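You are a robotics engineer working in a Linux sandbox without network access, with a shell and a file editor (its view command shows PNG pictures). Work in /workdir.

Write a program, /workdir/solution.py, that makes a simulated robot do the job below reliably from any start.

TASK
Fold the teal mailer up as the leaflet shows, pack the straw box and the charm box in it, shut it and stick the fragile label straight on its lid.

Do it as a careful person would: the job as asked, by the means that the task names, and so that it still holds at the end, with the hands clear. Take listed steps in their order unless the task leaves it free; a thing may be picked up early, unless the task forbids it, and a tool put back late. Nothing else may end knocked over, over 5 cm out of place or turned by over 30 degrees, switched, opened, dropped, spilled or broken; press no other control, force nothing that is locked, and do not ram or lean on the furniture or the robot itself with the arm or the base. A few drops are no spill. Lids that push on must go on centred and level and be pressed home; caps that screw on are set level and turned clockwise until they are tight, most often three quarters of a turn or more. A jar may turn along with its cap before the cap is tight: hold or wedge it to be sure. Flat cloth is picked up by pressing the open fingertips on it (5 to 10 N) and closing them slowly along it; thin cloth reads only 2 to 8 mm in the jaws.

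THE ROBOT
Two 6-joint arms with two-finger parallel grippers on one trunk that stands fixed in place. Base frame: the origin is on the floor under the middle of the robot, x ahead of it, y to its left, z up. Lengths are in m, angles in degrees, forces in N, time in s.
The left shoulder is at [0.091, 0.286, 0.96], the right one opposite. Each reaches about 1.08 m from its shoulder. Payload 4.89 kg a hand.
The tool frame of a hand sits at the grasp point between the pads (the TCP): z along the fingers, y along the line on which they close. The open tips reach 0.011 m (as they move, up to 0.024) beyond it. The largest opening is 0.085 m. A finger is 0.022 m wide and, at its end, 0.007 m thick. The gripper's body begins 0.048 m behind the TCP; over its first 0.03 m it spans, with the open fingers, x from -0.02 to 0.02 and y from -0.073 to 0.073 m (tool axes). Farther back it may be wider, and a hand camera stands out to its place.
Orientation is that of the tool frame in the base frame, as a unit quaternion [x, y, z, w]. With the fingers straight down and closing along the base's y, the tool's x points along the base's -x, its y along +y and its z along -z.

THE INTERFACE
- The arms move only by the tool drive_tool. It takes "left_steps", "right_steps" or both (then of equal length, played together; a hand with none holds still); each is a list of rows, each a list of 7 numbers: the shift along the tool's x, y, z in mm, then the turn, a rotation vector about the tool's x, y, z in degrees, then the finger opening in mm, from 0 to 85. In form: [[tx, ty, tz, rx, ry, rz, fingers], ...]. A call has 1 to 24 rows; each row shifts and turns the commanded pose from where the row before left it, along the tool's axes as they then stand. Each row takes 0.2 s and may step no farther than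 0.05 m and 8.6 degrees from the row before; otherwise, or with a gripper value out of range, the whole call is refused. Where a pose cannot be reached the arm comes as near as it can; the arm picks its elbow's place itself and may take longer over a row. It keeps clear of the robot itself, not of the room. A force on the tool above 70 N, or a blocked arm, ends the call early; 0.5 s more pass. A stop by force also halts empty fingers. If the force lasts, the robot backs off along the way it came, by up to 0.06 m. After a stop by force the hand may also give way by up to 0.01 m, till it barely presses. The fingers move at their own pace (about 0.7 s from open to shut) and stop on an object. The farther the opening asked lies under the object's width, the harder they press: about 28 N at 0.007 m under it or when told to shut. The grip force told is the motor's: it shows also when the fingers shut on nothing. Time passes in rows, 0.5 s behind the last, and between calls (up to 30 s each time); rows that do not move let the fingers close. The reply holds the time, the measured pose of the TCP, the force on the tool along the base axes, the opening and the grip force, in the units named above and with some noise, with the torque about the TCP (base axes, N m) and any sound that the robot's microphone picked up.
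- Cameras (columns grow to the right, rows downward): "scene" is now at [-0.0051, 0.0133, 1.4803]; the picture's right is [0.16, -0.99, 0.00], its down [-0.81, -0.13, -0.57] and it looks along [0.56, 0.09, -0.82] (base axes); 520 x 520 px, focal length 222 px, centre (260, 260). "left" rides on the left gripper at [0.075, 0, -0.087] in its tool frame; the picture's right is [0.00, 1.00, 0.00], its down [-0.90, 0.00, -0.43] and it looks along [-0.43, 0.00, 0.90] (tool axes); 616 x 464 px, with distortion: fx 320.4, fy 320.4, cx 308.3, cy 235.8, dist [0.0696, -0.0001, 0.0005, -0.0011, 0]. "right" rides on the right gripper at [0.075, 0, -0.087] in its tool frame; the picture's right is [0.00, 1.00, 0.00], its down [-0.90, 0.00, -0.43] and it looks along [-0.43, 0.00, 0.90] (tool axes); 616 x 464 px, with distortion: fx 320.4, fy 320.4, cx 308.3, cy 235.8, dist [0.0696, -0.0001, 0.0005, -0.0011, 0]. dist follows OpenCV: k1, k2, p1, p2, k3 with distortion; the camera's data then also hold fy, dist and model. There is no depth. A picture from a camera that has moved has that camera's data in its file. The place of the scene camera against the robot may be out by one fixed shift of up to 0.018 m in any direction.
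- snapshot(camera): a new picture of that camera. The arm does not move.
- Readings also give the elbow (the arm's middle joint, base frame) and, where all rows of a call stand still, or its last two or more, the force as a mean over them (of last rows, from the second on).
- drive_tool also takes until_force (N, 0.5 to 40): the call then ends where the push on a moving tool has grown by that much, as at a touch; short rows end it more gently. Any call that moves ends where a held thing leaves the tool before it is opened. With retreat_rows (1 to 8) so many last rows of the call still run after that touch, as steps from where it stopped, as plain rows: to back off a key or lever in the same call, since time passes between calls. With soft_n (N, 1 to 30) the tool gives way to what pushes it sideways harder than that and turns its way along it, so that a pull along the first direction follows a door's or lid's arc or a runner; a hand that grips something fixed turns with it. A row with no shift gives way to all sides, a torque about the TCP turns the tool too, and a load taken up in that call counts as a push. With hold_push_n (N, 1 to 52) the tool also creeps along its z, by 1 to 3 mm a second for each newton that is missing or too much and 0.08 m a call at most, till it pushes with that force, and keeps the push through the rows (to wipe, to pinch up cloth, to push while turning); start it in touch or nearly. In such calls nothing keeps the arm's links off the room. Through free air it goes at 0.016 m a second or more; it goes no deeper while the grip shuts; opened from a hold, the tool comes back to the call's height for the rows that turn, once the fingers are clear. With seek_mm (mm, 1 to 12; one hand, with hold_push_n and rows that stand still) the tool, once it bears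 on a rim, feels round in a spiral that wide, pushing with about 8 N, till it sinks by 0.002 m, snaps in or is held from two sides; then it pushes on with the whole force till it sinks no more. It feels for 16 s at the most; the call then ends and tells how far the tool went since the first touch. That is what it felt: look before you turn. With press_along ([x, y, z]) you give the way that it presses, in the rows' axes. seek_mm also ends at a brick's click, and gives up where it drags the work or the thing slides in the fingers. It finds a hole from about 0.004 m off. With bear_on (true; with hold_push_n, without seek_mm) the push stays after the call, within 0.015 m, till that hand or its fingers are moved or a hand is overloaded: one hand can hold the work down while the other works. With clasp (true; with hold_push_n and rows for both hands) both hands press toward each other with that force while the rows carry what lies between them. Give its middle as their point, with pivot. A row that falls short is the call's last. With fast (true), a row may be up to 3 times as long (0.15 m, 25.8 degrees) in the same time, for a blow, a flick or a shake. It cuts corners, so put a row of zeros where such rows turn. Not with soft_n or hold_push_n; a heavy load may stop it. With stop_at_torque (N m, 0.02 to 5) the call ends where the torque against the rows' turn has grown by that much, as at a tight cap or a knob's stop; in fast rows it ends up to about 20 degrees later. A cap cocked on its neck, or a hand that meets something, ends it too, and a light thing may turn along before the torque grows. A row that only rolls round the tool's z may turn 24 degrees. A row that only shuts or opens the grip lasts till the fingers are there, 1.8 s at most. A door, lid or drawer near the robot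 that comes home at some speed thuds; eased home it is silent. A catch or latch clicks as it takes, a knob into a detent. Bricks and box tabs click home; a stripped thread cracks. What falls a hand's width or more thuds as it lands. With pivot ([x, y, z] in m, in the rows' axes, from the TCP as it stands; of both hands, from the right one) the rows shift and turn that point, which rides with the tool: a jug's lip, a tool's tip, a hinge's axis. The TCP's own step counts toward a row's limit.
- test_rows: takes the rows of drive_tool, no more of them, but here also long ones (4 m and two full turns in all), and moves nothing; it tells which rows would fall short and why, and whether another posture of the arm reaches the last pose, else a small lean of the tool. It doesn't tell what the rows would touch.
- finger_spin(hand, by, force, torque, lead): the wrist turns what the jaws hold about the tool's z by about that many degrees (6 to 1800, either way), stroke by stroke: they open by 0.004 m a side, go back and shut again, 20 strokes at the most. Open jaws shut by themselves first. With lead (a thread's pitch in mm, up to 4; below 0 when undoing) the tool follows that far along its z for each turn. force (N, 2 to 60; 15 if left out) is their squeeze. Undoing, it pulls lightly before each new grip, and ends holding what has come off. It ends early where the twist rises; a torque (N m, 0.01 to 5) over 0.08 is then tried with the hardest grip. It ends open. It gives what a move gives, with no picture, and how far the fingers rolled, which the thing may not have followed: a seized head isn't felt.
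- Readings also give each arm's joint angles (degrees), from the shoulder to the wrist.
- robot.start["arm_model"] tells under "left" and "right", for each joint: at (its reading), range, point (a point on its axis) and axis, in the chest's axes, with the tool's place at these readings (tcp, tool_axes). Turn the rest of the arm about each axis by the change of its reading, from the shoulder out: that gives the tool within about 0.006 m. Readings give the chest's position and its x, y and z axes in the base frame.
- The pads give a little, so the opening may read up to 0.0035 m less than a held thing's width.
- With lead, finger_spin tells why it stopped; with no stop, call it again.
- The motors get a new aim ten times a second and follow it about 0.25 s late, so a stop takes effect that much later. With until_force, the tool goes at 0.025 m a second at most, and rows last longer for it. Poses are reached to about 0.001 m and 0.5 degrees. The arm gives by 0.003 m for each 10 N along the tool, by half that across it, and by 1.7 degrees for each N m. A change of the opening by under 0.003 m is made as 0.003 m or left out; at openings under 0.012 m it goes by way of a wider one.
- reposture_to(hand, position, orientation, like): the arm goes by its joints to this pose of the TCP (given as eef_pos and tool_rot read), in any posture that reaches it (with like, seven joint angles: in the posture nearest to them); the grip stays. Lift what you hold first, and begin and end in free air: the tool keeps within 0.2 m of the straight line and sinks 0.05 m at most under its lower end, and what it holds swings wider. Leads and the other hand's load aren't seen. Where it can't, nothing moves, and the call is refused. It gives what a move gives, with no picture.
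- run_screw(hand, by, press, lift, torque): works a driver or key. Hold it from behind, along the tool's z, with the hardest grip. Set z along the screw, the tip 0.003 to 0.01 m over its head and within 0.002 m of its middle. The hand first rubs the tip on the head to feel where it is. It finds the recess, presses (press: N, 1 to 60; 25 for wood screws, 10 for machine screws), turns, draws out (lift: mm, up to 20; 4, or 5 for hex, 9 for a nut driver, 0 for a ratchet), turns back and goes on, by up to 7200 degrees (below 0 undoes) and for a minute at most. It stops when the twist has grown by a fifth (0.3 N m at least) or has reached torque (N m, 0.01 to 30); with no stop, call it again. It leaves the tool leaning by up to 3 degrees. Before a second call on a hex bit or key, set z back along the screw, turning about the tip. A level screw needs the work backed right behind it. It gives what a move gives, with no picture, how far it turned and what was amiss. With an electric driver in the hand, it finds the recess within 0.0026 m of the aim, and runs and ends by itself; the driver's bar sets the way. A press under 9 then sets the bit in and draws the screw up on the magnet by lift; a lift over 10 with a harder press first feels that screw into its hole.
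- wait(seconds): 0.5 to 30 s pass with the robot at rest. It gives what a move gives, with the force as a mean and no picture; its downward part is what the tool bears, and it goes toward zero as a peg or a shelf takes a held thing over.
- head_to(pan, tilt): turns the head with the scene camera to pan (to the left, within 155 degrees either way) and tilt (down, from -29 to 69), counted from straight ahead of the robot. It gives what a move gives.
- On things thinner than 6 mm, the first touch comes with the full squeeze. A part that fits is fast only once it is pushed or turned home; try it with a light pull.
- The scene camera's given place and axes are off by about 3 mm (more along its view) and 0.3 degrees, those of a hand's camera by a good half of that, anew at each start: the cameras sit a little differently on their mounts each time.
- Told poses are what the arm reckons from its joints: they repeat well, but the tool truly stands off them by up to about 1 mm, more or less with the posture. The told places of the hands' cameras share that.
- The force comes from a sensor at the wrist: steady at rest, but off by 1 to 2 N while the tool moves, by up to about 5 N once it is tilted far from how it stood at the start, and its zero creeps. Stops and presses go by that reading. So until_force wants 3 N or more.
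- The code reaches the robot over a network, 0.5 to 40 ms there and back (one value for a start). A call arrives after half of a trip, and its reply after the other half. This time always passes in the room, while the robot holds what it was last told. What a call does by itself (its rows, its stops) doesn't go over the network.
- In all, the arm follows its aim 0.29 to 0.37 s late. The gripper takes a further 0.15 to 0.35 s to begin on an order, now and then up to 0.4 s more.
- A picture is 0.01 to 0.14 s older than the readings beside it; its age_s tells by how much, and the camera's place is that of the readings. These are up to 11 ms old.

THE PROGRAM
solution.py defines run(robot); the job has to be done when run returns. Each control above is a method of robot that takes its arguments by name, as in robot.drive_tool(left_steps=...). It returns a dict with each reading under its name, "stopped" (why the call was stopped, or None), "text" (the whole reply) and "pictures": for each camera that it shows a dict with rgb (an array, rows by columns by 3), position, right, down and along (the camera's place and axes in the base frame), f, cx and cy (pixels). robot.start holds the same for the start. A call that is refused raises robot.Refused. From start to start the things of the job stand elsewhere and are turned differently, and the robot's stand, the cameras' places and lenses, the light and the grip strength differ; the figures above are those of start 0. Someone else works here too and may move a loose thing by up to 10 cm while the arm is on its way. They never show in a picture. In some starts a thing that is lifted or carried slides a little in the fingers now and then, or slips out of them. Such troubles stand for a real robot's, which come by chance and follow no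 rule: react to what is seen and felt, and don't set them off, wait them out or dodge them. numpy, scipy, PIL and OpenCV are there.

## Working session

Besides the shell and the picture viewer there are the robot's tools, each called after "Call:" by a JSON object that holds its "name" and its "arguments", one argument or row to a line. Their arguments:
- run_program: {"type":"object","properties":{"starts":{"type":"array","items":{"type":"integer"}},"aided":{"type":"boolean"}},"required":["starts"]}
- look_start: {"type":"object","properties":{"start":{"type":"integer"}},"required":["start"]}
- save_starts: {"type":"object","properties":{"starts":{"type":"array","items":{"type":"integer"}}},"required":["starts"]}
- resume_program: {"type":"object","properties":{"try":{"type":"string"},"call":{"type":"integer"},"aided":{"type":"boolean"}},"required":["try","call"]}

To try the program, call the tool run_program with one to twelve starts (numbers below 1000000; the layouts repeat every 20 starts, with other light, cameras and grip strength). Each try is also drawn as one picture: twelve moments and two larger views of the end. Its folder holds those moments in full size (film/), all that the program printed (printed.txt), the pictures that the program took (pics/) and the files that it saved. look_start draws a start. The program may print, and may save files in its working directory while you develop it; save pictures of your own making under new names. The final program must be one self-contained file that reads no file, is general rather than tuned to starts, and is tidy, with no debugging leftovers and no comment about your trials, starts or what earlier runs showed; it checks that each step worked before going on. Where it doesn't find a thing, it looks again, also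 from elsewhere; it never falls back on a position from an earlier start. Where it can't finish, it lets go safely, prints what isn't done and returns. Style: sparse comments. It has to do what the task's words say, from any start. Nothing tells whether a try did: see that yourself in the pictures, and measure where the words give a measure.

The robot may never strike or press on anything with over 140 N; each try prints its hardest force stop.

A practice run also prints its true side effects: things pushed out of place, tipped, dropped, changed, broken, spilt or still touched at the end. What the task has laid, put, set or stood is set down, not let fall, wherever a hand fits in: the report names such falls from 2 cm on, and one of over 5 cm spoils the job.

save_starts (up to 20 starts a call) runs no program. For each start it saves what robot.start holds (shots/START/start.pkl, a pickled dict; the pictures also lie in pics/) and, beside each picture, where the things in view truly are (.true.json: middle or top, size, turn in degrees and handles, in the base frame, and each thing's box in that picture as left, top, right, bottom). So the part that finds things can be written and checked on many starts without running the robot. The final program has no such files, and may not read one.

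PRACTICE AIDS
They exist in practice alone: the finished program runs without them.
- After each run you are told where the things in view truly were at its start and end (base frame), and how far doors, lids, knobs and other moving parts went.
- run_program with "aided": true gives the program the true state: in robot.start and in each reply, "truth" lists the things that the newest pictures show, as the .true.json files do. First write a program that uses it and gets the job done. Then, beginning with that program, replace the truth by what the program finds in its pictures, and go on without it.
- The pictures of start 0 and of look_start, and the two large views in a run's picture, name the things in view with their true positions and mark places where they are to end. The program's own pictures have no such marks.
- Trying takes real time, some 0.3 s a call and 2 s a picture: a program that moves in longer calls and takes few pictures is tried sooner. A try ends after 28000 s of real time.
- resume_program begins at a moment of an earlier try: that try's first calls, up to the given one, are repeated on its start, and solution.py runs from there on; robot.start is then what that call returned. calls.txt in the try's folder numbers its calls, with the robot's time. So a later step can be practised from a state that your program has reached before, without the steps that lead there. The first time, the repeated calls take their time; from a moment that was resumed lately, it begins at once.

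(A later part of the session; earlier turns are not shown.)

```bash
cd /workdir && cat src/f_fold.py src/h_main.py
```

```text
LID_TOP = 66


def wedge(crease, angles, offsets, depths, leans):
    """Waypoints by fold angle for a finger that leans to the front and has its face on the panel's free edge."""
    def at(angle, gap=0):
        offset, depth, lean = (np.interp(angle, angles, values) for values in (offsets, depths, leans))
        axes = leaning(lean, 0)
        radius = crease.reach - depth * sin(min(angle + lean, 90)) + 11 * cos(angle + lean)
        return crease.behind(angle, radius, offset, axes) + crease.axes(angle)[0] * (gap - 1.5 * (angle < 40)), axes, 0
    return at


def break_back(job):
    """Holds the back wall down and lifts the floor by the overhanging front, so that the lid stands up a little."""
    at = wedge(Crease((0, 66.5, 1.5), -Y, 198, 104), (0, 60), (30, 30), (15, 15), (30, 15))
    axes = leaning(30, -90)
    job.go({"left": ((-25, 98, 120), axes, 35), "right": moved(at(0, 15), 120 * Z)})
    job.hold("left", (25, 98), axes, 35, 25, lean=-4 * Y)
    job.go({"right": [moved(at(0, 15), 25 * Z), at(0, 15)]}, step=25)
    job.go({"right": [at(0, 5), at(0), *arc(at, 0, 20, 3), *arc(at, 20, 62, 7)]})
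    job.rig.wait(4)
    job.go({"right": [*arc(at, 62, 22), at(18, 25), ((70, -150, 150), UPRIGHT, 0), perch("right")]})
    job.let_go("left")
    job.park()
    hold_floor(job)


def hold_floor(job):
    if "right" not in job.ways_out:
        axes = leaning(44, 25)
        job.go({"right": ((75, -46, 160), axes, 20)})
        job.hold("right", (75, -46), axes, 20, 20, above=70)


def raise_back(job):
    """Gets a finger under the tuck flap from the side and swings the lid over."""
    crease, start = Crease((0, 66.5, 1.5), Y, 253, 93), job.angle("back") - 8

    def at(angle, gap=0):
        radius, azimuth, offset = (np.interp(angle, (17, 50, 100), v) for v in ((226, 220, 212), (62, 90, 90), (82, 78, 75)))
        axes = leaning(45, -azimuth)
        return crease.behind(angle, radius, -offset, axes, gap), axes, 0

    hold_floor(job)
    job.go({"left": ((-220, 170, 200), leaning(30, -70), 0)})
    job.go({"left": [moved(at(start, 3), vec(-90, 0, 70)), moved(at(start, 3), -45 * X), at(start, 3)]}, step=25)
    job.go({"left": arc(at, start, 132, 7)})
    job.rig.wait(5)
    job.go({"left": [*arc(at, 132, 66), moved(at(62), -160 * X), perch("left")]})
    job.let_go("right")
    job.park()


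def fold_front(job):
    """Folds the front wall far past upright, as card springs back by nearly half."""
    at = wedge(Crease((0, -66.5, 1.5), -Y, 65.5, 104), (0, 60, 80, 115, 160),
               (28, 28, 40, 62, 62), (15, 15, 16, 18, 14), (28, 20, 20, 25, 25))
    axes = leaning(30, -90)
    job.go({"left": ((-20, 0, 140), axes, 0), "right": moved(at(0, 15), 140 * Z)})
    job.hold("left", (10, 28), axes, 0, 28, lean=-5 * Y)
    job.go({"right": [moved(at(0, 15), 25 * Z), at(0, 15)]}, step=25)
    job.go({"right": [at(0, 5), at(0), *arc(at, 0, 30, 5), *arc(at, 30, 130)]})
    job.go({"right": arc(at, 130, 163, 4)})
    job.rig.wait(6)
    job.go({"right": [*arc(at, 163, 85, 20), moved(at(80), -15 * Y), moved(at(80), vec(0, -15, 100)), perch("right")]})
    job.let_go("left")
    job.park()


def fold_back(job):
    """Tips the lid forward from behind, slides down to the back wall and folds that far past upright."""
    crease, start = Crease((0, 66.5, 1.5), Y, 253, 93), job.angle("back") - 8
    axes, holder = leaning(0, -180), leaning(6, 90)

    def at(angle, radius, gap=0):
        return crease.behind(angle, radius, 0, axes, gap), axes, 0

    job.go({"right": ((222, -10, 150), holder, 70), "left": ((-120, -20, 300), leaning(0, -90), 0)})
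    job.hold("right", (220, 0), holder, 70, 28)
    behind = at(start, 238, 3)
    job.go({"left": [((0, 60, 300), axes, 0), ((0, behind[0][1], 300), axes, 0), behind]})
    job.go({"left": [at(*key) for key in ramp([(start, 238), (130, 225), (130, 232), (130, 52)], (7, 17))]})
    job.go({"left": [at(angle, 52) for angle in ramp([130, 163], 4.2)]})
    job.rig.wait(6)
    job.go({"left": [*(at(*key) for key in ramp([(163, 52), (130, 52), (125, 232), (80, 232)], (10, 90))),
                     at(78, 232, 10), at(78, 300, 10), ((-150, 60, 300), leaning(0, -120), 0)]})
    job.let_go("right")
    job.park()


def hold_front(job, hand):
    if hand in job.ways_out:
        return
    if job.ways_out:
        job.let_go(OTHER[hand])
        job.park()
        job.look()
    tilt = turn(X, 90 - job.angle("front"))
    point, axes = vec(SIGN[hand] * 45, -66.5, 1.5) + tilt @ (36 * Z), tilt @ leaning(25, SIGN[hand] * 90)
    job.pinch(hand, [(point + up * Z, axes, 36) for up in (120, 45, 10, 0)], CARD)
    point, axes = vec(SIGN[hand] * 45, -66.2, 33.5), turn(X, -0.5) @ leaning(25, SIGN[hand] * 90)
    job.go({hand: (point, axes, 0)})
    job.ways_out[hand][0] = job.frame.pose(point + 4 * Z, axes, 0)


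def fold_ear(job, hand, wall):
    """Sweeps an ear in with a fingertip while the other hand holds the front wall."""
    g, end = SIGN[hand], -1 if wall == "front" else 1
    crease = Crease((g * 104.8, end * 66.5, 1.5), g * X, 63, 70, -end * Y)
    hold_front(job, OTHER[hand])

    def at(angle, radius, height, right, front, gap=0):
        axes = tool(g * right, front)
        return crease.behind(angle, radius, height, axes, gap), axes, 0

    if wall == "front":
        keys = [(-42, 46, 30, 0, 10), (0, 46, 30, 0, 10), (90, 46, 32, 0, 0), (163, 50, 30, 0, 0)]
        first = at(*keys[0], gap=6)
        job.go({hand: [moved(first, 120 * Z), moved(first, 15 * Z), first]})
    else:
        keys = [(-42, 52, 16, 35, 0), (0, 54, 15, 35, 5), (30, 54, 16, 32, 15), (90, 50, 24, 18, 22), (125, 50, 22, 6, 24),
                (168, 52, 14, 0, 24)]
        first = at(*keys[0], gap=6)
        job.go({hand: [((g * 235, 20, 150), first[1], 0), moved(first, vec(g * 70, 0, 85)), moved(first, vec(g * 12, 0, 15)), first]})
    path = [at(*key) for key in ramp(keys, (10, 9, 9, 7, 7))]
    job.go({hand: path})
    job.rig.wait(5)
    job.go({hand: [*path[-2:-7:-2], moved(path[-6], 50 * Z), moved(path[-6], vec(0, -end * 20, 110)), perch(hand)]})


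def tuck_point(job, x, depth):
    """The point of the standing tuck flap that lies so far under its top edge, and the flap's tilt."""
    index = NAMES.index("tuck")
    point = job.frame.local(job.card.rots[index] @ vec(x, 320 - depth, 0) + job.card.shifts[index])
    return point, turn(X, job.angle("back", "lid", "tuck") - 90)


def hold_tuck(job, hand):
    g = SIGN[hand]
    point, tilt = tuck_point(job, g * 40, 33)
    axes = tilt @ leaning(25, g * 90)
    job.pinch(hand, [(vec(g * 200, 0, 290), axes, 45), (point - 90 * axes[:, 2] + 10 * Z, axes, 45),
                     (point - 45 * axes[:, 2], axes, 45), (point, axes, 45)], CARD)


def set_back(job, hand, angle):
    """Takes the lid by its top and leans the back wall to that angle."""
    hold_tuck(job, hand)
    hinge, swing = job.frame.world((0, 66.5, 1.5)), angle - job.angle("back")

    def swung(pose, part=1):
        rot = turn(job.frame.axes[:, 0], swing * part)
        return hinge + rot @ (pose[0] - hinge), rot @ pose[1], pose[2]

    way_out = job.ways_out[hand]
    job.drive({hand: [swung(way_out[0], part) for part in np.linspace(0, 1, 5)]})
    job.rig.wait(2)
    job.ways_out[hand] = [swung(pose) for pose in way_out[:-1]] + way_out[-1:]
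    job.let_go(hand)
    job.park()


def hold_side(job, hand):
    if hand in job.ways_out:
        return
    if job.ways_out:
        job.let_go(OTHER[hand])
        job.park()
        job.look()
    job.pinch(hand, [(vec(SIGN[hand] * 105, 0, up), UPRIGHT, 26) for up in (150, 80, 38)], 9.7)


def pry(job, hand, y):
    """Lifts the flat inner wall by pushing on its cut edge and swinging that up."""
    g = SIGN[hand]
    axes, crease = leaning(0, g * 90), Crease((g * 177, y, 0), g * X, 66.5, 61)
    level = 0

    def at(angle, bite):
        return crease.base + (crease.reach - bite) * crease.axes(angle)[0] + 11 * crease.out + level * Z, axes, 0

    beside = at(0, -7)
    job.go({hand: [moved(beside, up * Z) for up in (100, 20, 4)]})
    zero = job.force(hand)
    job.go({hand: [moved(beside, up * Z) for up in (1, -1)]})
    level = np.clip(((job.force(hand) - zero)[2] - 2) / 2.5 - 1, -2.5, 2)
    bite = 6
    job.go({hand: [at(0, b) for b in (-3, 0, 3, bite)]})
    for _ in range(4):
        push = (job.force(hand) - zero) @ crease.out
        if push > 14:
            break
        bite += min(4, (15 - push) / 1.8)
        job.go({hand: at(0, bite)})
    job.go({hand: [*arc(lambda a: at(a, bite), 0, 16, 2.7), *arc(lambda a: at(a, bite), 16, 55, 5.6)]})
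    job.rig.wait(3)
    job.go({hand: [*arc(lambda a: at(a, bite), 55, 30, 9), at(30, -4), at(27, -14), moved(at(30, -14), 70 * Z), perch(hand)]})


def roll_side(job, hand):
    """Stands the outer wall up, then rolls the inner wall over the ears between the open jaws and squeezes."""
    g, y = SIGN[hand], -5

    def under(outer, inner, radius, gap=0):
        axes, mirror = tool(g * 45), vec(g, 1, 1)
        rot, shift = spread({"right outer": outer, "right top": inner / 4})["right top"]
        crease = Crease(mirror * (rot @ vec(180, 0, 0) + shift), mirror * rot[:, 0], 63.5, 61, mirror * rot[:, 2])
        return crease.behind(inner * 3 / 4, radius, y, axes, gap), axes, 0

    def astride(top, inner, radius, opening=None):
        total = top + inner
        lean = min(45, (180 - total) / 2)
        normal, across, back = vec(cos(total), sin(total)), vec(cos(lean), -sin(lean)), vec(sin(lean), cos(lean))
        touch = vec(108.3, 66.5) + 6.7 * vec(-sin(top), cos(top)) + radius * vec(-sin(total), cos(total)) + 1.5 * normal
        if opening is None:
            opening = max(9.7, (109.8 - touch[0]) / cos(lean)) if total >= 90 else 31
        touch -= min(0, -3.8 * across @ normal, (2 * back - 7.5 * across) @ normal) * normal
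        x, z = touch + opening / 2 * across
        return vec(g * x, y, z), tool(g * lean), opening

    def jaws(opening, z, lean=0, wall=109.8):
        return vec(g * (wall - opening / 2), y, z), tool(g * lean), opening

    start = min(24, job.angle(*(f"{hand} {part}" for part in ("outer", "top", "inner"))) + 1)
    first = under(0, start, 52, 2)
    job.go({hand: [moved(first, vec(g * 45, 0, 80)), moved(first, vec(g * 35, 0, 5)), first]})
    job.go({hand: [under(*key) for key in ramp([(0, start, 52), (8, 36, 48), (45, 42, 42), (90, 43, 30)], (6, 6, 9))]})
    job.go({hand: [astride(8, 35, *key) for key in ramp([(30, 0), (14, 31)], (4, 8))[1:]]})
    keys = [(8, 35, 14), (50, 40, 14), (90, 40, 14), (72, 48, 30), (72, 50, 46), (72, 86, 46)]
    for leg in zip(keys, keys[1:]):
        job.go({hand: [astride(*key) for key in ramp(leg, (6, 6, 4))[1:]]})
    job.go({hand: [jaws(27, 24, 3), jaws(28.5, 24, -4, 112.4)]})
    job.go({hand: [jaws(opening, 26.8 - opening / 10, -4, 112.4) for opening in (25, 22, 19, 16, 13)]})
    job.go({hand: [(*jaws(9.7, 25)[:2], 0)] * 2})
    if job.rig.opening(hand) < 7:
        raise Failed("the wall is not in the jaws")
    job.rig.grip(hand, 13)


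def seat_side(job, hand, clicks):
    """Presses the wall's top down with the palm and squeezes, until both tabs click into the floor."""
    axes, x = tool(front=33), SIGN[hand] * 105.3
    job.go({hand: ((x, 30, 24), axes, 13)})
    for depth in (0, -4, -7, -9, -9):
        job.go({hand: [((x, 30, z), axes, 13) for z in np.linspace(18, depth, 5)]})
        job.rig.grip(hand, 0)
        job.rig.grip(hand, 10.2)
        if job.rig.clicks >= clicks:
            break
    job.go({hand: [((x, 30, 20), axes, 16), ((x, 30, 22), axes, 26), ((x, 0, 75), axes, 26), ((x, -30, 130), axes, 26), perch(hand)]})


def fold_wing(job, hand):
    """Sweeps a lid wing in with a fingertip while the other hand holds the lid's top."""
    g = SIGN[hand]
    hold_tuck(job, OTHER[hand])
    crease = Crease((g * 97.3, job.frame.local(job.card.outlines()[NAMES.index("lid")].mean(0))[1], 140), g * X, 56.7, 50, -Y)

    def at(angle, radius, front, gap=0):
        axes = tool(g * 35, front)
        return crease.behind(angle, radius, 0, axes, gap), axes, 0

    path = [at(*key) for key in ramp([(-10, 44, 0), (90, 44, 0), (130, 46, 5), (168, 48, 10)], (10, 9, 7))]
    first = at(-10, 44, 0, 6)
    job.go({hand: [((g * 250, 30, 190), first[1], 0), moved(first, vec(g * 80, 0, 40)), moved(first, vec(g * 30, 0, 10)), first]})
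    job.go({hand: path})
    job.rig.wait(6)
    job.go({hand: [*path[-2:-10:-2], moved(path[-10], vec(g * 30, 0, 10)), perch(hand, 260)]})
    job.let_go(OTHER[hand])
    job.park(260)


def fold_tuck(job):
    """Presses on the tuck flap's top edge with a flat fingertip until it buckles forward, and folds it down."""
    hinge, start = tuck_point(job, 0, 58.8)[0], job.angle("back", "lid", "tuck") - 90

    def at(angle, gap=0, lid=0):
        if angle < 90:
            reach = vec(0, -58.8 * sin(angle), 58.8 * cos(angle) + 1.5 * sin(angle))
        else:
            reach = vec(0, -11 - 47 * sin(angle), 47 * cos(angle) + 1.5)
        return hinge + reach + vec(0, -129.7 * sin(lid), 129.7 * (cos(lid) - 1) + gap), UPRIGHT, 0

    job.go({"right": [((150, 10, 290), UPRIGHT, 0), at(start, 25), at(start, 3)]})
    opening = [(0, 0, 0), (0, -3, 0), (3, -3, 2), (6, -3, 4), (10, -3, 5), (16, -2, 4), (21, -2, 3), (26, -2, 2), (31, -2, 1)]
    job.go({"right": [at(max(angle, start), gap, lid) for angle, gap, lid in opening]})
    job.go({"right": arc(at, max(start, 30), 118, 7.5)})
    job.rig.wait(5)
    job.go({"right": [*arc(at, 118, 60, 20), at(60, 30), perch("right", 260)]})


def shut(job):
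    """Steers the tuck flap inside the front wall in the V of the open jaws, with a fingertip behind the box as a stop."""
    axes, stop = tool(-45), vec(-88, 80, 22)
    way_in = [(vec(-250, 60, 150), axes, 0), (stop + (-50, 12, 30), axes, 0), (stop + 12 * Y, axes, 0), (stop, axes, 0)]
    job.go({"left": way_in})
    job.ways_out["left"] = [job.frame.pose(*w) for w in way_in[::-1]]
    hinge, opening = vec(-70, 66.5, 66.5), 50

    def die(lid, tuck, lean):
        along, across = vec(0, sin(lean), -cos(lean)), vec(0, cos(lean), sin(lean))
        knee = hinge + 129.7 * vec(0, -sin(lid), cos(lid)) + 1.5 / cos(tuck / 2) * vec(0, cos(lid + tuck / 2), sin(lid + tuck / 2))
        rear, front = np.tan(np.radians([lid - lean, 180 - lid - tuck + lean]))
        depth = opening / (rear + front)
        return knee + depth * along + (depth * rear - opening / 2) * across, turn(X, lean) @ leaning(0, 90), opening

    def press(lid, lean=0):
        touch = hinge + 84.7 * vec(0, -sin(lid), cos(lid)) + 1.5 * vec(0, cos(lid), sin(lid))
        return touch - opening / 2 * vec(0, cos(lean), sin(lean)), turn(X, lean) @ leaning(0, 90), opening

    keys = ramp([(0, 102, 0), (30, 100, 0), (55, 112, 20), (62, 115, 25), (69, 114, 25)], 4)
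    keys = [key for key in keys if key[0] > job.angle("lid") - 6]
    if keys:
        lid, tuck, lean = keys[0]
        first = die(lid, 91, lean)
        way_in = [(first[0] + 2 * Y - up * first[1][:, 2], *first[1:]) for up in (65, 35, 15, 0)]
        job.go({"right": [((100, 20, 280), first[1], opening), *way_in[:2]]})
        job.go({"right": [*way_in[2:], moved(die(lid, tuck, lean), Y)]})
        job.go({"right": [*(die(*key) for key in keys[1:]), *(press(*key) for key in ((69, 20), (70, 12), (72, 5)))]})
    else:
        job.go({"right": [moved(press(70), vec(150, 0, 80)), moved(press(70), 40 * Z)]})
    job.go({"right": [press(lid) for lid in (76, 80, 84, 88, 90, 92, 94)]})
    job.rig.wait(8)
    if job.frame.local(job.rig.tip("right"))[2] > LID_TOP + 3.5:
        raise Failed("the lid does not go down")
    job.go({"right": [press(lid) for lid in (90, 85, 80, 70, 55)]})
    job.let_go("left")
    job.park()


def fold_to(job, joint, step, likely, least, scan, **others):
    job.ensure(f"the {joint} is not folded", step, lambda: job.angle(joint) >= least, {joint: (likely, *scan), **others})


def bring_to_edge(job):
    for _ in range(3):
        job.ensure("the mailer is not at the table's edge", [slide], lambda: in_place(job), tries=4)
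        if calibrate(job):
            return
    raise Failed("the cameras do not agree")


def stand_walls(job):
    def ears(wall):
        return {f"{hand} {wall} ear": (-28, -50, 10) for hand in HANDS}

    fold_to(job, "back", [break_back], 25, 15, (0, 40))
    fold_to(job, "back", [raise_back], 67, 55, (0, 80))
    fold_to(job, "front", [fold_front], 91, 84, (0, 105), **ears("front"))
    fold_to(job, "back", [fold_back], 91, 80, (55, 105), **ears("back"))


def fold_ears(job):
    for hand in ("right", "left"):
        for wall in ("front", "back"):
            fold_to(job, f"{hand} {wall} ear", [fold_ear, hand, wall], 94, 84, (-45, 120))


def lift_side(job, hand):
    (hold_front if hand == "left" else hold_side)(job, OTHER[hand])
    pry(job, hand, -53 if hand == "left" else 0)


def lock_side(job, hand, clicks):
    (hold_front if hand == "left" else hold_side)(job, OTHER[hand])
    roll_side(job, hand)
    seat_side(job, hand, clicks)


def fold_sides(job):
    for _ in range(3):
        if not 82 < job.angle("back") < 90:
            job.attempt(set_back, "left", 87)
            job.look({"back": (87, 75, 98)})
    for hand in HANDS:
        fold_to(job, f"{hand} inner", [lift_side, hand], 22, 13, (0, 50))
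        clicks = job.rig.clicks + 2
        trouble = job.attempt(lock_side, hand, clicks)
        if job.rig.clicks < clicks:
            raise Failed(f"the {hand} side is not locked ({trouble or 'its tabs did not click'})")
        parts = {"outer": 89.6, "top": 91, "inner": 88.5, "front ear": 89.6, "back ear": 89.6}
        job.locked.update({f"{hand} {part}": angle for part, angle in parts.items()}, front=90, back=89.5)
        job.let_go(OTHER[hand])
        job.park()
        job.look()


def pack_boxes(job):
    pack(job, "straw box")
    make_room(job)
    pack(job, "charm box")
    job.park(230)
    job.look()


def fold_lid_flaps(job):
    for hand in ("right", "left"):
        fold_to(job, f"{hand} wing", [fold_wing, hand], 98, 88, (0, 120))
    fold_to(job, "tuck", [fold_tuck], 67, 55, (0, 90))


def shut_lid(job):
    for _ in range(3):
        trouble = job.attempt(shut)
        if not trouble:
            job.locked.update(lid=90.5, tuck=89)
            job.look()
            return
        job.look({"lid": (45, 0, 90), "tuck": (75, 45, 110)})
    raise Failed(f"the lid is not shut ({trouble})")


def label_lid(job):
    peel(job)
    lay(job)
    rub_down(job)
    label = locate(job.view("left"), "label", job.frame.origin[2] + LID_TOP)
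    job.park()
    job.look()
    if not label or abs(wrap(label.yaw - job.frame.yaw, 90)) > 5:
        raise Failed("the label is not seen straight on the lid")


STAGES = [("finding the things", survey), ("squaring the mailer up", bring_to_edge), ("front and back wall", stand_walls),
          ("ears", fold_ears), ("side walls", fold_sides), ("packing", pack_boxes), ("wings and tuck flap", fold_lid_flaps),
          ("shutting", shut_lid), ("label", label_lid)]


def run(robot):
    job = Job(robot)
    for index, (_, stage) in enumerate(STAGES):
        trouble = job.attempt(stage)
        if trouble:
            print(f"Stopped: {trouble}. Not done: {', '.join(name for name, _ in STAGES[index:])}.")
            return
```

```bash
cd /workdir && cat src/e_place.py src/g_pack.py dev/trace.py; cat b.sh rs.sh lg.sh
```

```text
OVERHANG_AT = 105


def survey(job):
    """Finds the flat mailer, the table's edge and the loose things, and sets the scene camera right."""
    rig = job.rig
    scene = job.view("scene", rig.robot.start["pictures"]["scene"])
    for height in (240, 290, 200):
        card = job.card.searched(scene, np.arange(-270, 90, 5))
        above = Frame((np.clip(card.frame.origin[0] + 30, 550, 800), card.frame.origin[1], TABLE), -90)
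        job.go({hand: ((SIGN[hand] * 240, 0, height), UPRIGHT, 0) for hand in HANDS}, above)
        views = {camera: job.view(camera) for camera in job.cameras}
        scene, near = views["scene"], [views[hand] for hand in HANDS]
        card = card.searched(scene, card.frame.yaw + np.arange(-40, 41, 5)).fitted([scene], {}, (12, 8, 4))
        card = card.fitted(near, {"z": 10}, (25, 16, 10, 5, 3))
        if card.support(near).mean() > 0.75:
            job.card = card.fitted([scene, *near], {"z": 3}, (8, 5, 3, 2, 2), [scene.camera])
            job.edge = table_edge(scene, job.frame)
            for name in THINGS:
                spot(job, name, [*near, scene])
            if job.edge and len(job.things) == len(THINGS):
                return
    raise Failed("the mailer, the boxes and the label were not all found")


def spot(job, name, views):
    for view in views:
        frame = locate(view, name, job.frame.origin[2] + FEEDER_TOP * (name == "label"))
        if frame:
            job.things[name] = frame
            return frame
    return None


def footprint(job, name):
    return job.things[name].world(FEEDER if name == "label" else block(THINGS[name][1]))[:, :2]


def working_place(job):
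    """Square to the table, with the front wall over its edge and room for the hands on both sides."""
    least, most = -200, 200
    for name in THINGS:
        ys, room = footprint(job, name)[:, 1], 310 if name == "label" else 280
        if ys.mean() < job.frame.origin[1]:
            least = max(least, ys.max() + room)
        else:
            most = min(most, ys.min() - room)
    y = np.clip(0, least, most) if least < most else (least + most) / 2
    return Frame((job.edge + OVERHANG_AT, y, job.frame.origin[2]), -90)


def route(job, goal, notches):
    """Frames along the bowed way to the goal that keeps the blank farthest from the other things."""
    start, cell = job.frame, 4
    free = np.ones((400, 500), np.uint8)
    for name in THINGS:
        cv2.fillConvexPoly(free, cv2.convexHull((footprint(job, name)[:, ::-1] / cell + (250, 0)).astype(np.int32)), 0)
    room = cell * (ndimage.distance_transform_edt(free) - ndimage.distance_transform_edt(1 - free))

    def frames(bow):
        return [Frame(start.origin + (goal.origin - start.origin) * t + 4 * t * (1 - t) * bow,
                      start.yaw + wrap(goal.yaw - start.yaw) * t) for t in np.linspace(0, 1, 13)[1:]]

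    def cost(bow):
        total = np.linalg.norm(bow) + 10 * max(bow[0], 0)
        for frame in frames(bow):
            cells = frame.world(RIM_POINT)[:, :2] / cell + (0, 250)
            total += max(0, 25 - ndimage.map_coordinates(room, cells.T, order=1, mode="nearest").min()) ** 2
            total += max(0, job.edge + 15 - frame.world(notches)[:, 0].min()) ** 2
        return total

    return frames(min((vec(x, y, 0) for x in range(-60, 21, 20) for y in range(-75, 76, 15)), key=cost))


def slide(job):
    """Cages the blank between two fingertips in opposite notches and slides it to the working place."""
    way = 1 if wrap(job.frame.yaw + 90) < 0 else -1
    notch = {hand: SIGN[hand] * vec(177, way * 80.5, 0) for hand in HANDS}
    aside = {hand: SIGN[hand] * vec(9, way * 9, 0) for hand in HANDS}
    for height in (110, 60):
        job.go({hand: (notch[hand] + aside[hand] + height * Z, UPRIGHT, 0) for hand in HANDS})
    before = job.frame
    job.look()
    if np.linalg.norm(job.frame.origin - before.origin) > 25:
        raise Failed("the mailer was moved")
    job.go({hand: [(notch[hand] + aside[hand] + up * Z, UPRIGHT, 0) for up in (40, 15, 6)] for hand in HANDS})
    zero = {hand: job.force(hand) for hand in HANDS}
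    depth = dict.fromkeys(HANDS, -1.5)
    for _ in range(8):
        loose = [hand for hand in HANDS if (job.force(hand) - zero[hand])[2] < 2]
        if not loose:
            break
        depth.update({hand: depth[hand] + 1.5 for hand in loose})
        job.go({hand: (notch[hand] + aside[hand] - depth[hand] * Z, UPRIGHT, 0) for hand in loose})
    heights = [job.rig.tip(hand)[2] + (job.force(hand) - zero[hand])[2] / 8 for hand in HANDS]
    if loose or np.ptp(heights) > 2.5:
        raise Failed("a fingertip is not on the table")
    job.go({hand: (notch[hand] - depth[hand] * Z, UPRIGHT, 0) for hand in HANDS}, step=5)
    goal = working_place(job)
    slack = goal.origin - job.frame.origin
    frames = route(job, Frame(goal.origin + np.clip(slack, -6, 6), goal.yaw), np.array(list(notch.values())))
    job.drive({hand: [f.pose(notch[hand] - depth[hand] * Z, UPRIGHT) for f in frames] for hand in HANDS}, step=15)
    job.go({hand: [(notch[hand] + aside[hand] / 2 + up * Z, UPRIGHT, 0) for up in (0, 20, 110)] for hand in HANDS}, frames[-1])
    job.card = Card(Frame((*goal.origin[:2], np.mean(heights)), goal.yaw), job.card.angles)
    job.park()


def in_place(job):
    goal = working_place(job)
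    ahead, aside, _ = job.frame.origin - goal.origin
    return -12 < ahead < 8 and abs(aside) < 15 and abs(wrap(job.frame.yaw - goal.yaw)) < 5


def calibrate(job):
    """Sets the cameras right from views of the flat blank with the hands rolled different ways."""
    views = [job.view(camera) for camera in job.cameras]
    for x, y, azimuth in ((150, 40, 170), (150, 20, 60), (190, -40, -40)):
        job.go({hand: ((SIGN[hand] * x, y, 170), leaning(0, SIGN[hand] * azimuth), 0) for hand in HANDS}, twist=8.5)
        views += [job.view(hand) for hand in HANDS]
    job.park()
    cameras = list(job.cameras.values())
    before = [camera.mount.copy() for camera in cameras]
    card = job.card.fitted(views, {}, (8, 5, 3, 2, 2), cameras)
    if min(card.support([view]).mean() for view in views) > 0.7:
        job.card = card
        return True
    for camera, mount in zip(cameras, before):
        camera.mount = mount
    job.look()
    return False


GRASPS = {"straw box": (-90, 45, -6), "charm box": (0, 70, -17)}
BESIDE = vec(-215, -25, 0)


def hover(job, hand, name, waypoints, via=()):
    """Goes over the thing and looks at it from there, till it is found where it was thought to be."""
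    for _ in range(4):
        before = job.things[name]
        job.drive({hand: [*via, *(before.pose(*w) for w in waypoints)]})
        frame = spot(job, name, [job.view(hand)])
        if frame and np.linalg.norm(frame.origin - before.origin) < 15 and abs(wrap(frame.yaw - before.yaw, 180)) < 12:
            return frame
        job.drive({hand: before.pose(*waypoints[0])})
        if not frame:
            search(job, hand, name)
    raise Failed(f"the {name} does not lie still")


def search(job, hand, name):
    """Looks for a thing from above its last place and from around it, and comes back."""
    g, last = SIGN[hand], Frame((*job.things[name].origin[:2], job.frame.origin[2]), -90)
    start, high = job.rig.aim[hand], job.rig.shifted(hand, (last.origin[2] + 290 - job.rig.tip(hand)[2]) * Z)
    job.drive({hand: high})
    for x, y in ((0, 50), (-g * 120, 20), (g * 90, 110), (g * 60, -20)):
        job.rig.move({hand: last.pose((x, y, 290), UPRIGHT)})
        if spot(job, name, [job.view(hand)]) or spot(job, name, [job.view("scene")]):
            job.drive({hand: [high, start]})
            return
    raise Failed(f"the {name} was not found")


def extent(job, name):
    """Least and greatest x and y of a thing, in the mailer's frame."""
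    points = job.frame.local(job.things[name].world(block(THINGS[name][1])))
    return points.min(0)[:2], points.max(0)[:2]


def in_mailer(job, name):
    return (np.abs(job.frame.local(job.things[name].origin)[:2]) < (100, 65)).all()


def move_box(job, name):
    """Takes a box by two sides and sets it down on the mailer's floor, or back where it was if that way is blocked."""
    hand, rig = "left", job.rig
    azimuth, width, y = GRASPS[name]
    axes = leaning(0, azimuth)
    frame = hover(job, hand, name, [((0, 0, up), axes, min(85, width + 28)) for up in (150, 80)],
                  [job.frame.pose(BESIDE + 150 * Z, axes, width)])
    inside = in_mailer(job, name)
    wide = min(85, width + (9 if inside else 28))

    def held(where, *point):
        return *where.pose(point, axes, width)[:2], width - 8

    def carry(poses, **options):
        arrived = rig.move({hand: poses}, carrying=True, **options)
        if abs(rig.opening(hand) - width) > 5:
            raise Failed(f"the {name} is not in the jaws")
        return arrived

    def lower(where, x, y, z):
        """Lowers the box till it stands, and lets go only if that is about at the foreseen height."""
        carry([held(where, x, y, z - 1)], until_force=4)
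        if where.local(rig.tip(hand))[2] > z + 12:
            return False
        rig.grip(hand, width + 8)
        job.go({hand: [((x, y - 2, 35), axes, width + 8), ((x, y - 5, 110), axes, width + 8)]}, where)
        return True

    job.go({hand: [((0, 0, up), axes, wide) for up in ((80, 80) if inside else (55, 30))]}, frame)
    job.go({hand: ((0, 0, 8), axes, wide)}, frame, until_force=6)
    carry([held(frame, 0, 0, 8)] * 2)
    way = [held(frame, 0, 0, 85)] if inside else [held(frame, 0, 0, 45), *(held(job.frame, *BESIDE[:2], up) for up in (45, 88))]
    if carry([*way, held(job.frame, -60, y - 12, 88), held(job.frame, 0, y - 3, 85)]) and lower(job.frame, 0, y, 11):
        return
    carry([held(job.frame, 0, y - 5, 95), *way[::-1]])
    lower(frame, 0, 0, 8)
    raise Failed(f"the {name} does not go in")


def nudge(job):
    """Pushes the straw box toward the back wall to make room in front of it."""
    y = max(-44, extent(job, "straw box")[0][1] - 16)
    job.go({"left": [((0, y, up), UPRIGHT, 45) for up in (150, 110, 80)]})
    job.go({"left": ((0, y, 11), UPRIGHT, 45)}, until_force=6)
    job.go({"left": ((0, 3, 11), tool(front=6), 45)}, step=8)
    job.go({"left": [((0, -8, 11), UPRIGHT, 45), ((0, -20, 130), UPRIGHT, 45)]})


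def peek(job, name):
    """Looks for a box in the mailer; tells whether it lies clear of where the lid's flaps will come down."""
    job.go({"left": ((20, -25, 190), leaning(0, -90), 0)})
    if not spot(job, name, [job.view("left")]):
        return False
    low, high = extent(job, name)
    return (low > (-86, -49)).all() and (high < (86, 68)).all()


def pack(job, name):
    for _ in range(4):
        trouble = job.attempt(move_box, name)
        if trouble:
            job.look()
        elif peek(job, name):
            return
    raise Failed(f"the {name} is not packed ({trouble or 'it is not seen in its place'})")


def make_room(job):
    for _ in range(3):
        job.attempt(nudge)
        if peek(job, "straw box") and extent(job, "straw box")[0][1] > 7:
            return
    raise Failed("the straw box is not at the back")


PEELER = leaning(60, 90, -90)
LABEL_AT = 20


def peel(job):
    """Pinches the label's overhanging corner and lifts it off the feeder."""
    hand = "right"
    frame = hover(job, hand, "label", [((0, 20, up), UPRIGHT, 0) for up in (170, 130)])

    def at(opening=0, out=0, shift=(0, 0, 0)):
        return vec(15, -36, 0.5) + shift - (14 + out) * PEELER[:, 2], PEELER, opening

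    job.go({hand: [((80, -60, 125), leaning(20, 90, -90), 42), at(46, 70, (0, -15, 10)), at(46, 35)]}, frame)
    job.go({hand: at(46)}, frame, step=10)
    job.go({hand: [at(opening) for opening in (25, 12, 0, 0)]}, frame)
    job.go({hand: [at(0, -0.5), at(shift=3 * Z), at(shift=25 * Z)]}, frame, step=4, carrying=True, until_force=8)
    job.go({hand: [at(shift=70 * Z), at(shift=(0, -10, 80))]}, frame, step=10, carrying=True)


def lay(job):
    """Sets the label's drooping far edge on the lid, lays the rest down, and pins it while the jaws draw out."""
    hand, presser = "right", leaning(25, -90)

    def over(angle, opening=0, out=0, up=0):
        point = vec(LABEL_AT - 45 + 60 * cos(angle), -36, LID_TOP + 1 + 60 * sin(angle) + up)
        return point - (14 + out) * PEELER[:, 2], PEELER, opening

    job.go({hand: over(40, up=30), "left": ((-70, 10, 200), leaning(20, -90, 180), 0)}, carrying=True)
    job.view("left")
    job.go({hand: [over(40, up=10), *arc(over, 40, 0, 5)]}, step=6, carrying=True)
    job.go({"left": [((-70, 0, 190), presser, 0), *(((LABEL_AT - 12, 0, LID_TOP + up), presser, 0) for up in (42, 12, 5, 0))]})
    job.go({hand: [over(0, 9, up=3)] * 2 + [over(0, 9, out, 3) for out in (10, 25, 50)] + [perch(hand)]})
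    job.go({"left": ((LABEL_AT - 12, 0, LID_TOP + 30), presser, 0)})


def rub_down(job):
    """Presses the label on, dab by dab, as wiping would drag the box along."""
    axes = leaning(0, -90)

    def dab(x, y, depth):
        return [((LABEL_AT + x, y, LID_TOP + up), axes, 0) for up in (14, 3, -depth / 2, -depth, -depth, -depth, 3, 14)]

    job.go({"left": dab(0, 0, 4)[:2]})
    zero = job.force("left")
    job.go({"left": dab(0, 0, 4)[2:4]})
    depth = 4 + np.clip((10 - (job.force("left") - zero)[2]) / 2.2, -4, 4)
    places = (0, 0), (-30, 0), (-30, 30), (0, 30), (30, 30), (30, 0), (30, -30), (0, -30), (-30, -30)
    job.go({"left": [waypoint for place in places for waypoint in dab(*place, depth)]})
    job.go({"left": ((LABEL_AT + 30, 0, 190), axes, 0)})


# ---- development tracing ----
import json, pickle, sys, time, traceback
np.set_printoptions(suppress=True, linewidth=220, precision=1)
_TN = {'front wall': 'front', 'back wall': 'back', 'lid': 'lid', 'tuck flap': 'tuck'}
for _s in HANDS:
    _TN.update({_s + ' outer wall': _s + ' outer', _s + ' wall top': _s + ' top', _s + ' inner wall': _s + ' inner', _s + ' lid wing': _s + ' wing', _s + ' front ear': _s + ' front ear', _s + ' back ear': _s + ' back ear'})
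_log = open('log.txt', 'w')
def _say(*a): print(*a, file=_log, flush=True)
def _short(n): return ''.join(w[0] for w in n.split()) if ' ' in n else n[0].upper()
class Dbg:
    def __init__(s, robot):
        s.r = robot; s.start = robot.start; s.truth = {}; s.seen = []; s.n = 0; s.Refused = robot.Refused; s.clock = 0; s.fresh = {}; s.note(robot.start)
    def note(s, rep):
        tr = rep.get('truth'); s.clock = rep.get('clock', s.clock)
        if tr:
            s.seen = tr
            for t in tr: s.truth[t['name']] = t; s.fresh[t['name']] = s.n
        for l in rep.get('text', '').split('\n'):
            if l and not l.startswith(('taken', 'clock', 'left_', 'right_', 'chest', 'head', 'left joints', 'right joints', 'stops so far', 'hardest press')) and 'changed by as much' not in l: _say('   >>', s.n, l[:160])
        return rep
    def __getattr__(s, k):
        f = getattr(s.r, k)
        def g(**kw):
            s.n += 1; rep = f(**kw)
            return s.note(rep) if k != 'test_rows' else rep
        return g
    def angles(s, age=0): return {v: s.truth['teal mailer ' + k]['now'] for k, v in _TN.items() if s.fresh.get('teal mailer ' + k, -99) >= s.n - age}
    def pose(s, f, age=0):
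        if s.fresh.get('teal mailer', -99) < s.n - age: return ''
        m = s.truth['teal mailer']; return '%s %.0f t%g' % (np.round(f.local(1000 * vec(*m['centre']))).astype(int), wrap(m['yaw'] - f.yaw), m['tilt'])
_J = []
def _where():
    fs = [f for f in traceback.extract_stack()[:-2] if f.name not in ('go', 'drive', 'move', 'grip', 'ensure', 'step', '<lambda>', '_move', '_look')]
    return '%s:%d' % (fs[-1].name, fs[-1].lineno)
def _state(tag):
    j = _J[0]; r = j.rig.robot
    _say('#%d %s |' % (r.n, tag), ' '.join('%s%s%s w%.0f' % (h[0], np.round(j.frame.local(j.rig.tip(h))).astype(int), np.round(j.force(h)).astype(int), j.rig.opening(h)) for h in HANDS), '|', r.pose(j.frame), ' '.join('%s=%.0f' % (_short(k), v) for k, v in sorted(r.angles().items()) if abs(v) > 1.5))
_m0, _w0, _l0, _i0, _v0 = Rig.move, Rig.wait, Job.look, Job.__init__, Job.view
def _move(s, *a, **k):
    ok = _m0(s, *a, **k); _state(_where() + ('' if ok else ' STOPPED')); return ok
def _wait(s, *a, **k): _w0(s, *a, **k); _state('wait')
def _init(s, robot): _i0(s, robot); _J[:] = [s]; s.shots = []
def _view(s, camera, picture=None):
    picture = picture or s.rig.picture(camera)
    hands = [(s.rig.tip(h), s.rig.pose(h)[1], s.rig.opening(h)) for h in HANDS]
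    s.shots.append(dict(n=s.rig.robot.n, camera=camera, picture={**picture, 'rgb': cv2.imencode('.png', picture['rgb'])[1]}, hands=hands, mount=s.cameras[camera].mount.copy(), cast=(s.cameras[camera].cast, s.cameras[camera].greys), truth=dict(s.rig.robot.truth), frame=(s.frame.origin, s.frame.yaw), angles=dict(s.card.angles), locked=dict(s.locked)))
    return _v0(s, camera, picture)
def _look(s, expected=None, *a, **k):
    r = s.rig.robot; n = len(s.shots); t = time.process_time(); before = s.frame
    try: out = _l0(s, expected, *a, **k)
    finally:
        for x in s.shots[n:]: x['expected'] = expected; x['look'] = n
    T = r.angles(4); sup = [s.card.support([v]) for v in out]
    _say('#%d LOOK %s moved %s %.1f err %s sup %s %.1fs |' % (r.n, _where(), before.local(s.frame.origin)[:2], s.frame.yaw - before.yaw, r.pose(s.frame, 4), ['%d/%d' % (x.sum(), len(x)) for x in sup], time.process_time() - t),
         ' '.join('%s=%.0f%s' % (_short(k), v, '(%.0f)' % T[k] if k in T and abs(T[k] - v) > 1.5 else '') for k, v in sorted(s.card.angles.items()) if abs(v) > 1.5 or abs(T.get(k, 0)) > 1.5))
    s.saves[r.n] = dict(frame=(list(s.frame.origin), s.frame.yaw), angles={k: float(v) for k, v in s.card.angles.items()}, locked=dict(s.locked), edge=s.edge and float(s.edge), mounts={k: list(v.mount) for k, v in s.cameras.items()}, casts={k: (v.cast.tolist(), v.greys) for k, v in s.cameras.items()}, things={k: (list(v.origin), v.yaw) for k, v in s.things.items()}, aim={h: [np.asarray(x).tolist() for x in a] for h, a in s.rig.aim.items()}, ways={h: [[np.asarray(x).tolist() for x in p] for p in w] for h, w in s.ways_out.items()})
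    return out
_s0 = spot
def spot(job, name, views):
    f = _s0(job, name, views); r = job.rig.robot; k = name if name != 'label' else 'fragile label'; t = r.truth.get(k)
    if len(views) == 1: _say('#%d SPOT %s' % (r.n, name), f and (job.frame.local(f.origin), round(f.yaw - job.frame.yaw, 1)), 'true', t and r.fresh[k] >= r.n - 1 and (job.frame.local(1000 * vec(*t['centre'])), round(t['yaw'] - job.frame.yaw, 1), t.get('tilt')))
    return f
Rig.move, Rig.wait, Job.look, Job.__init__, Job.view, Job.saves = _move, _wait, _look, _init, _view, {}
def restore(robot, d):
    j = Job(robot); j.card = Card(Frame(*d['frame']), d['angles']); j.edge = d['edge']; j.locked = d.get('locked', {})
    for k, v in d['mounts'].items(): j.cameras[k].mount[:] = v
    for k, v in d.get('casts', {}).items(): j.cameras[k].cast, j.cameras[k].greys = np.float32(v[0]), v[1]
    j.things = {k: Frame(*v) for k, v in d['things'].items()}
    j.ways_out = {h: [(np.array(p[0]), np.array(p[1]), p[2]) for p in w] for h, w in d['ways'].items()}
    j.rig.aim = {h: (np.array(p[0]), np.array(p[1]), p[2]) for h, p in d['aim'].items()}
    return j
_a0 = Job.withdraw
def _withdraw(s):
    _say('#%d TROUBLE' % s.rig.robot.n, repr(sys.exc_info()[1]), [f.name for f in traceback.extract_tb(sys.exc_info()[2])][1:]); _a0(s)
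Job.withdraw = _withdraw
_run0 = run
def run(robot):
    robot = Dbg(robot)
    try: (globals().get('resumed') or _run0)(robot)
    except Failed as e: print('FAILED', e, 'at call', robot.n); _say(traceback.format_exc())
    finally:
        if _J:
            j = _J[0]; pickle.dump(j.shots, open('shots.pkl', 'wb')); json.dump(j.saves, open('saves.json', 'w')); _say('mounts', [c.mount for c in j.cameras.values()])
#!/bin/bash
cd /workdir; ./build.sh src/[a-h]_*.py dev/trace.py "$@"
#!/bin/bash
# rs.sh RUN CALL 'python body using job' : builds a resume program from the look that ended at that call (numbers as in log.txt)
cd /workdir; python3 - "$@" <<'P'
import sys,glob,json
d=sorted(glob.glob('runs/%s*'%sys.argv[1]))[-1]; S=json.load(open(d+'/saves.json'))[sys.argv[2]]
body='\n'.join('    '+l for l in sys.argv[3].split('\n'))
open('dev/resume.py','w').write('\n\ndef resumed(robot):\n    robot.n = %s\n    job = restore(robot, %r)\n%s\n'%(sys.argv[2],S,body))
print(d)
P
./b.sh dev/resume.py
#!/bin/bash
# lg.sh [run-prefix] : log of a run, finished folds left out
cd /workdir; d=$(ls -d runs/${1}* | sort -V | tail -1)
sed -E 's/array//g; s/np.float64//g; s/\[ */[/g; s/  */ /g; s/ (lbe|lfe|rbe|rfe)=(89|9[0-9]|-2[5-8])(\([0-9]+\))?//g; s/ (lo|ro|li|lt|ri|rt)=(8[6-9]|9[0-5])(\((8[6-9]|9[0-5])\))?\b\)?//g; s/ (B|F)=(89|90|91) / /g; s/ (B|F)=(89|90|91)( |$)/\3/g; s/ -?0 t0//' $d/log.txt | cut -c1-220
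```

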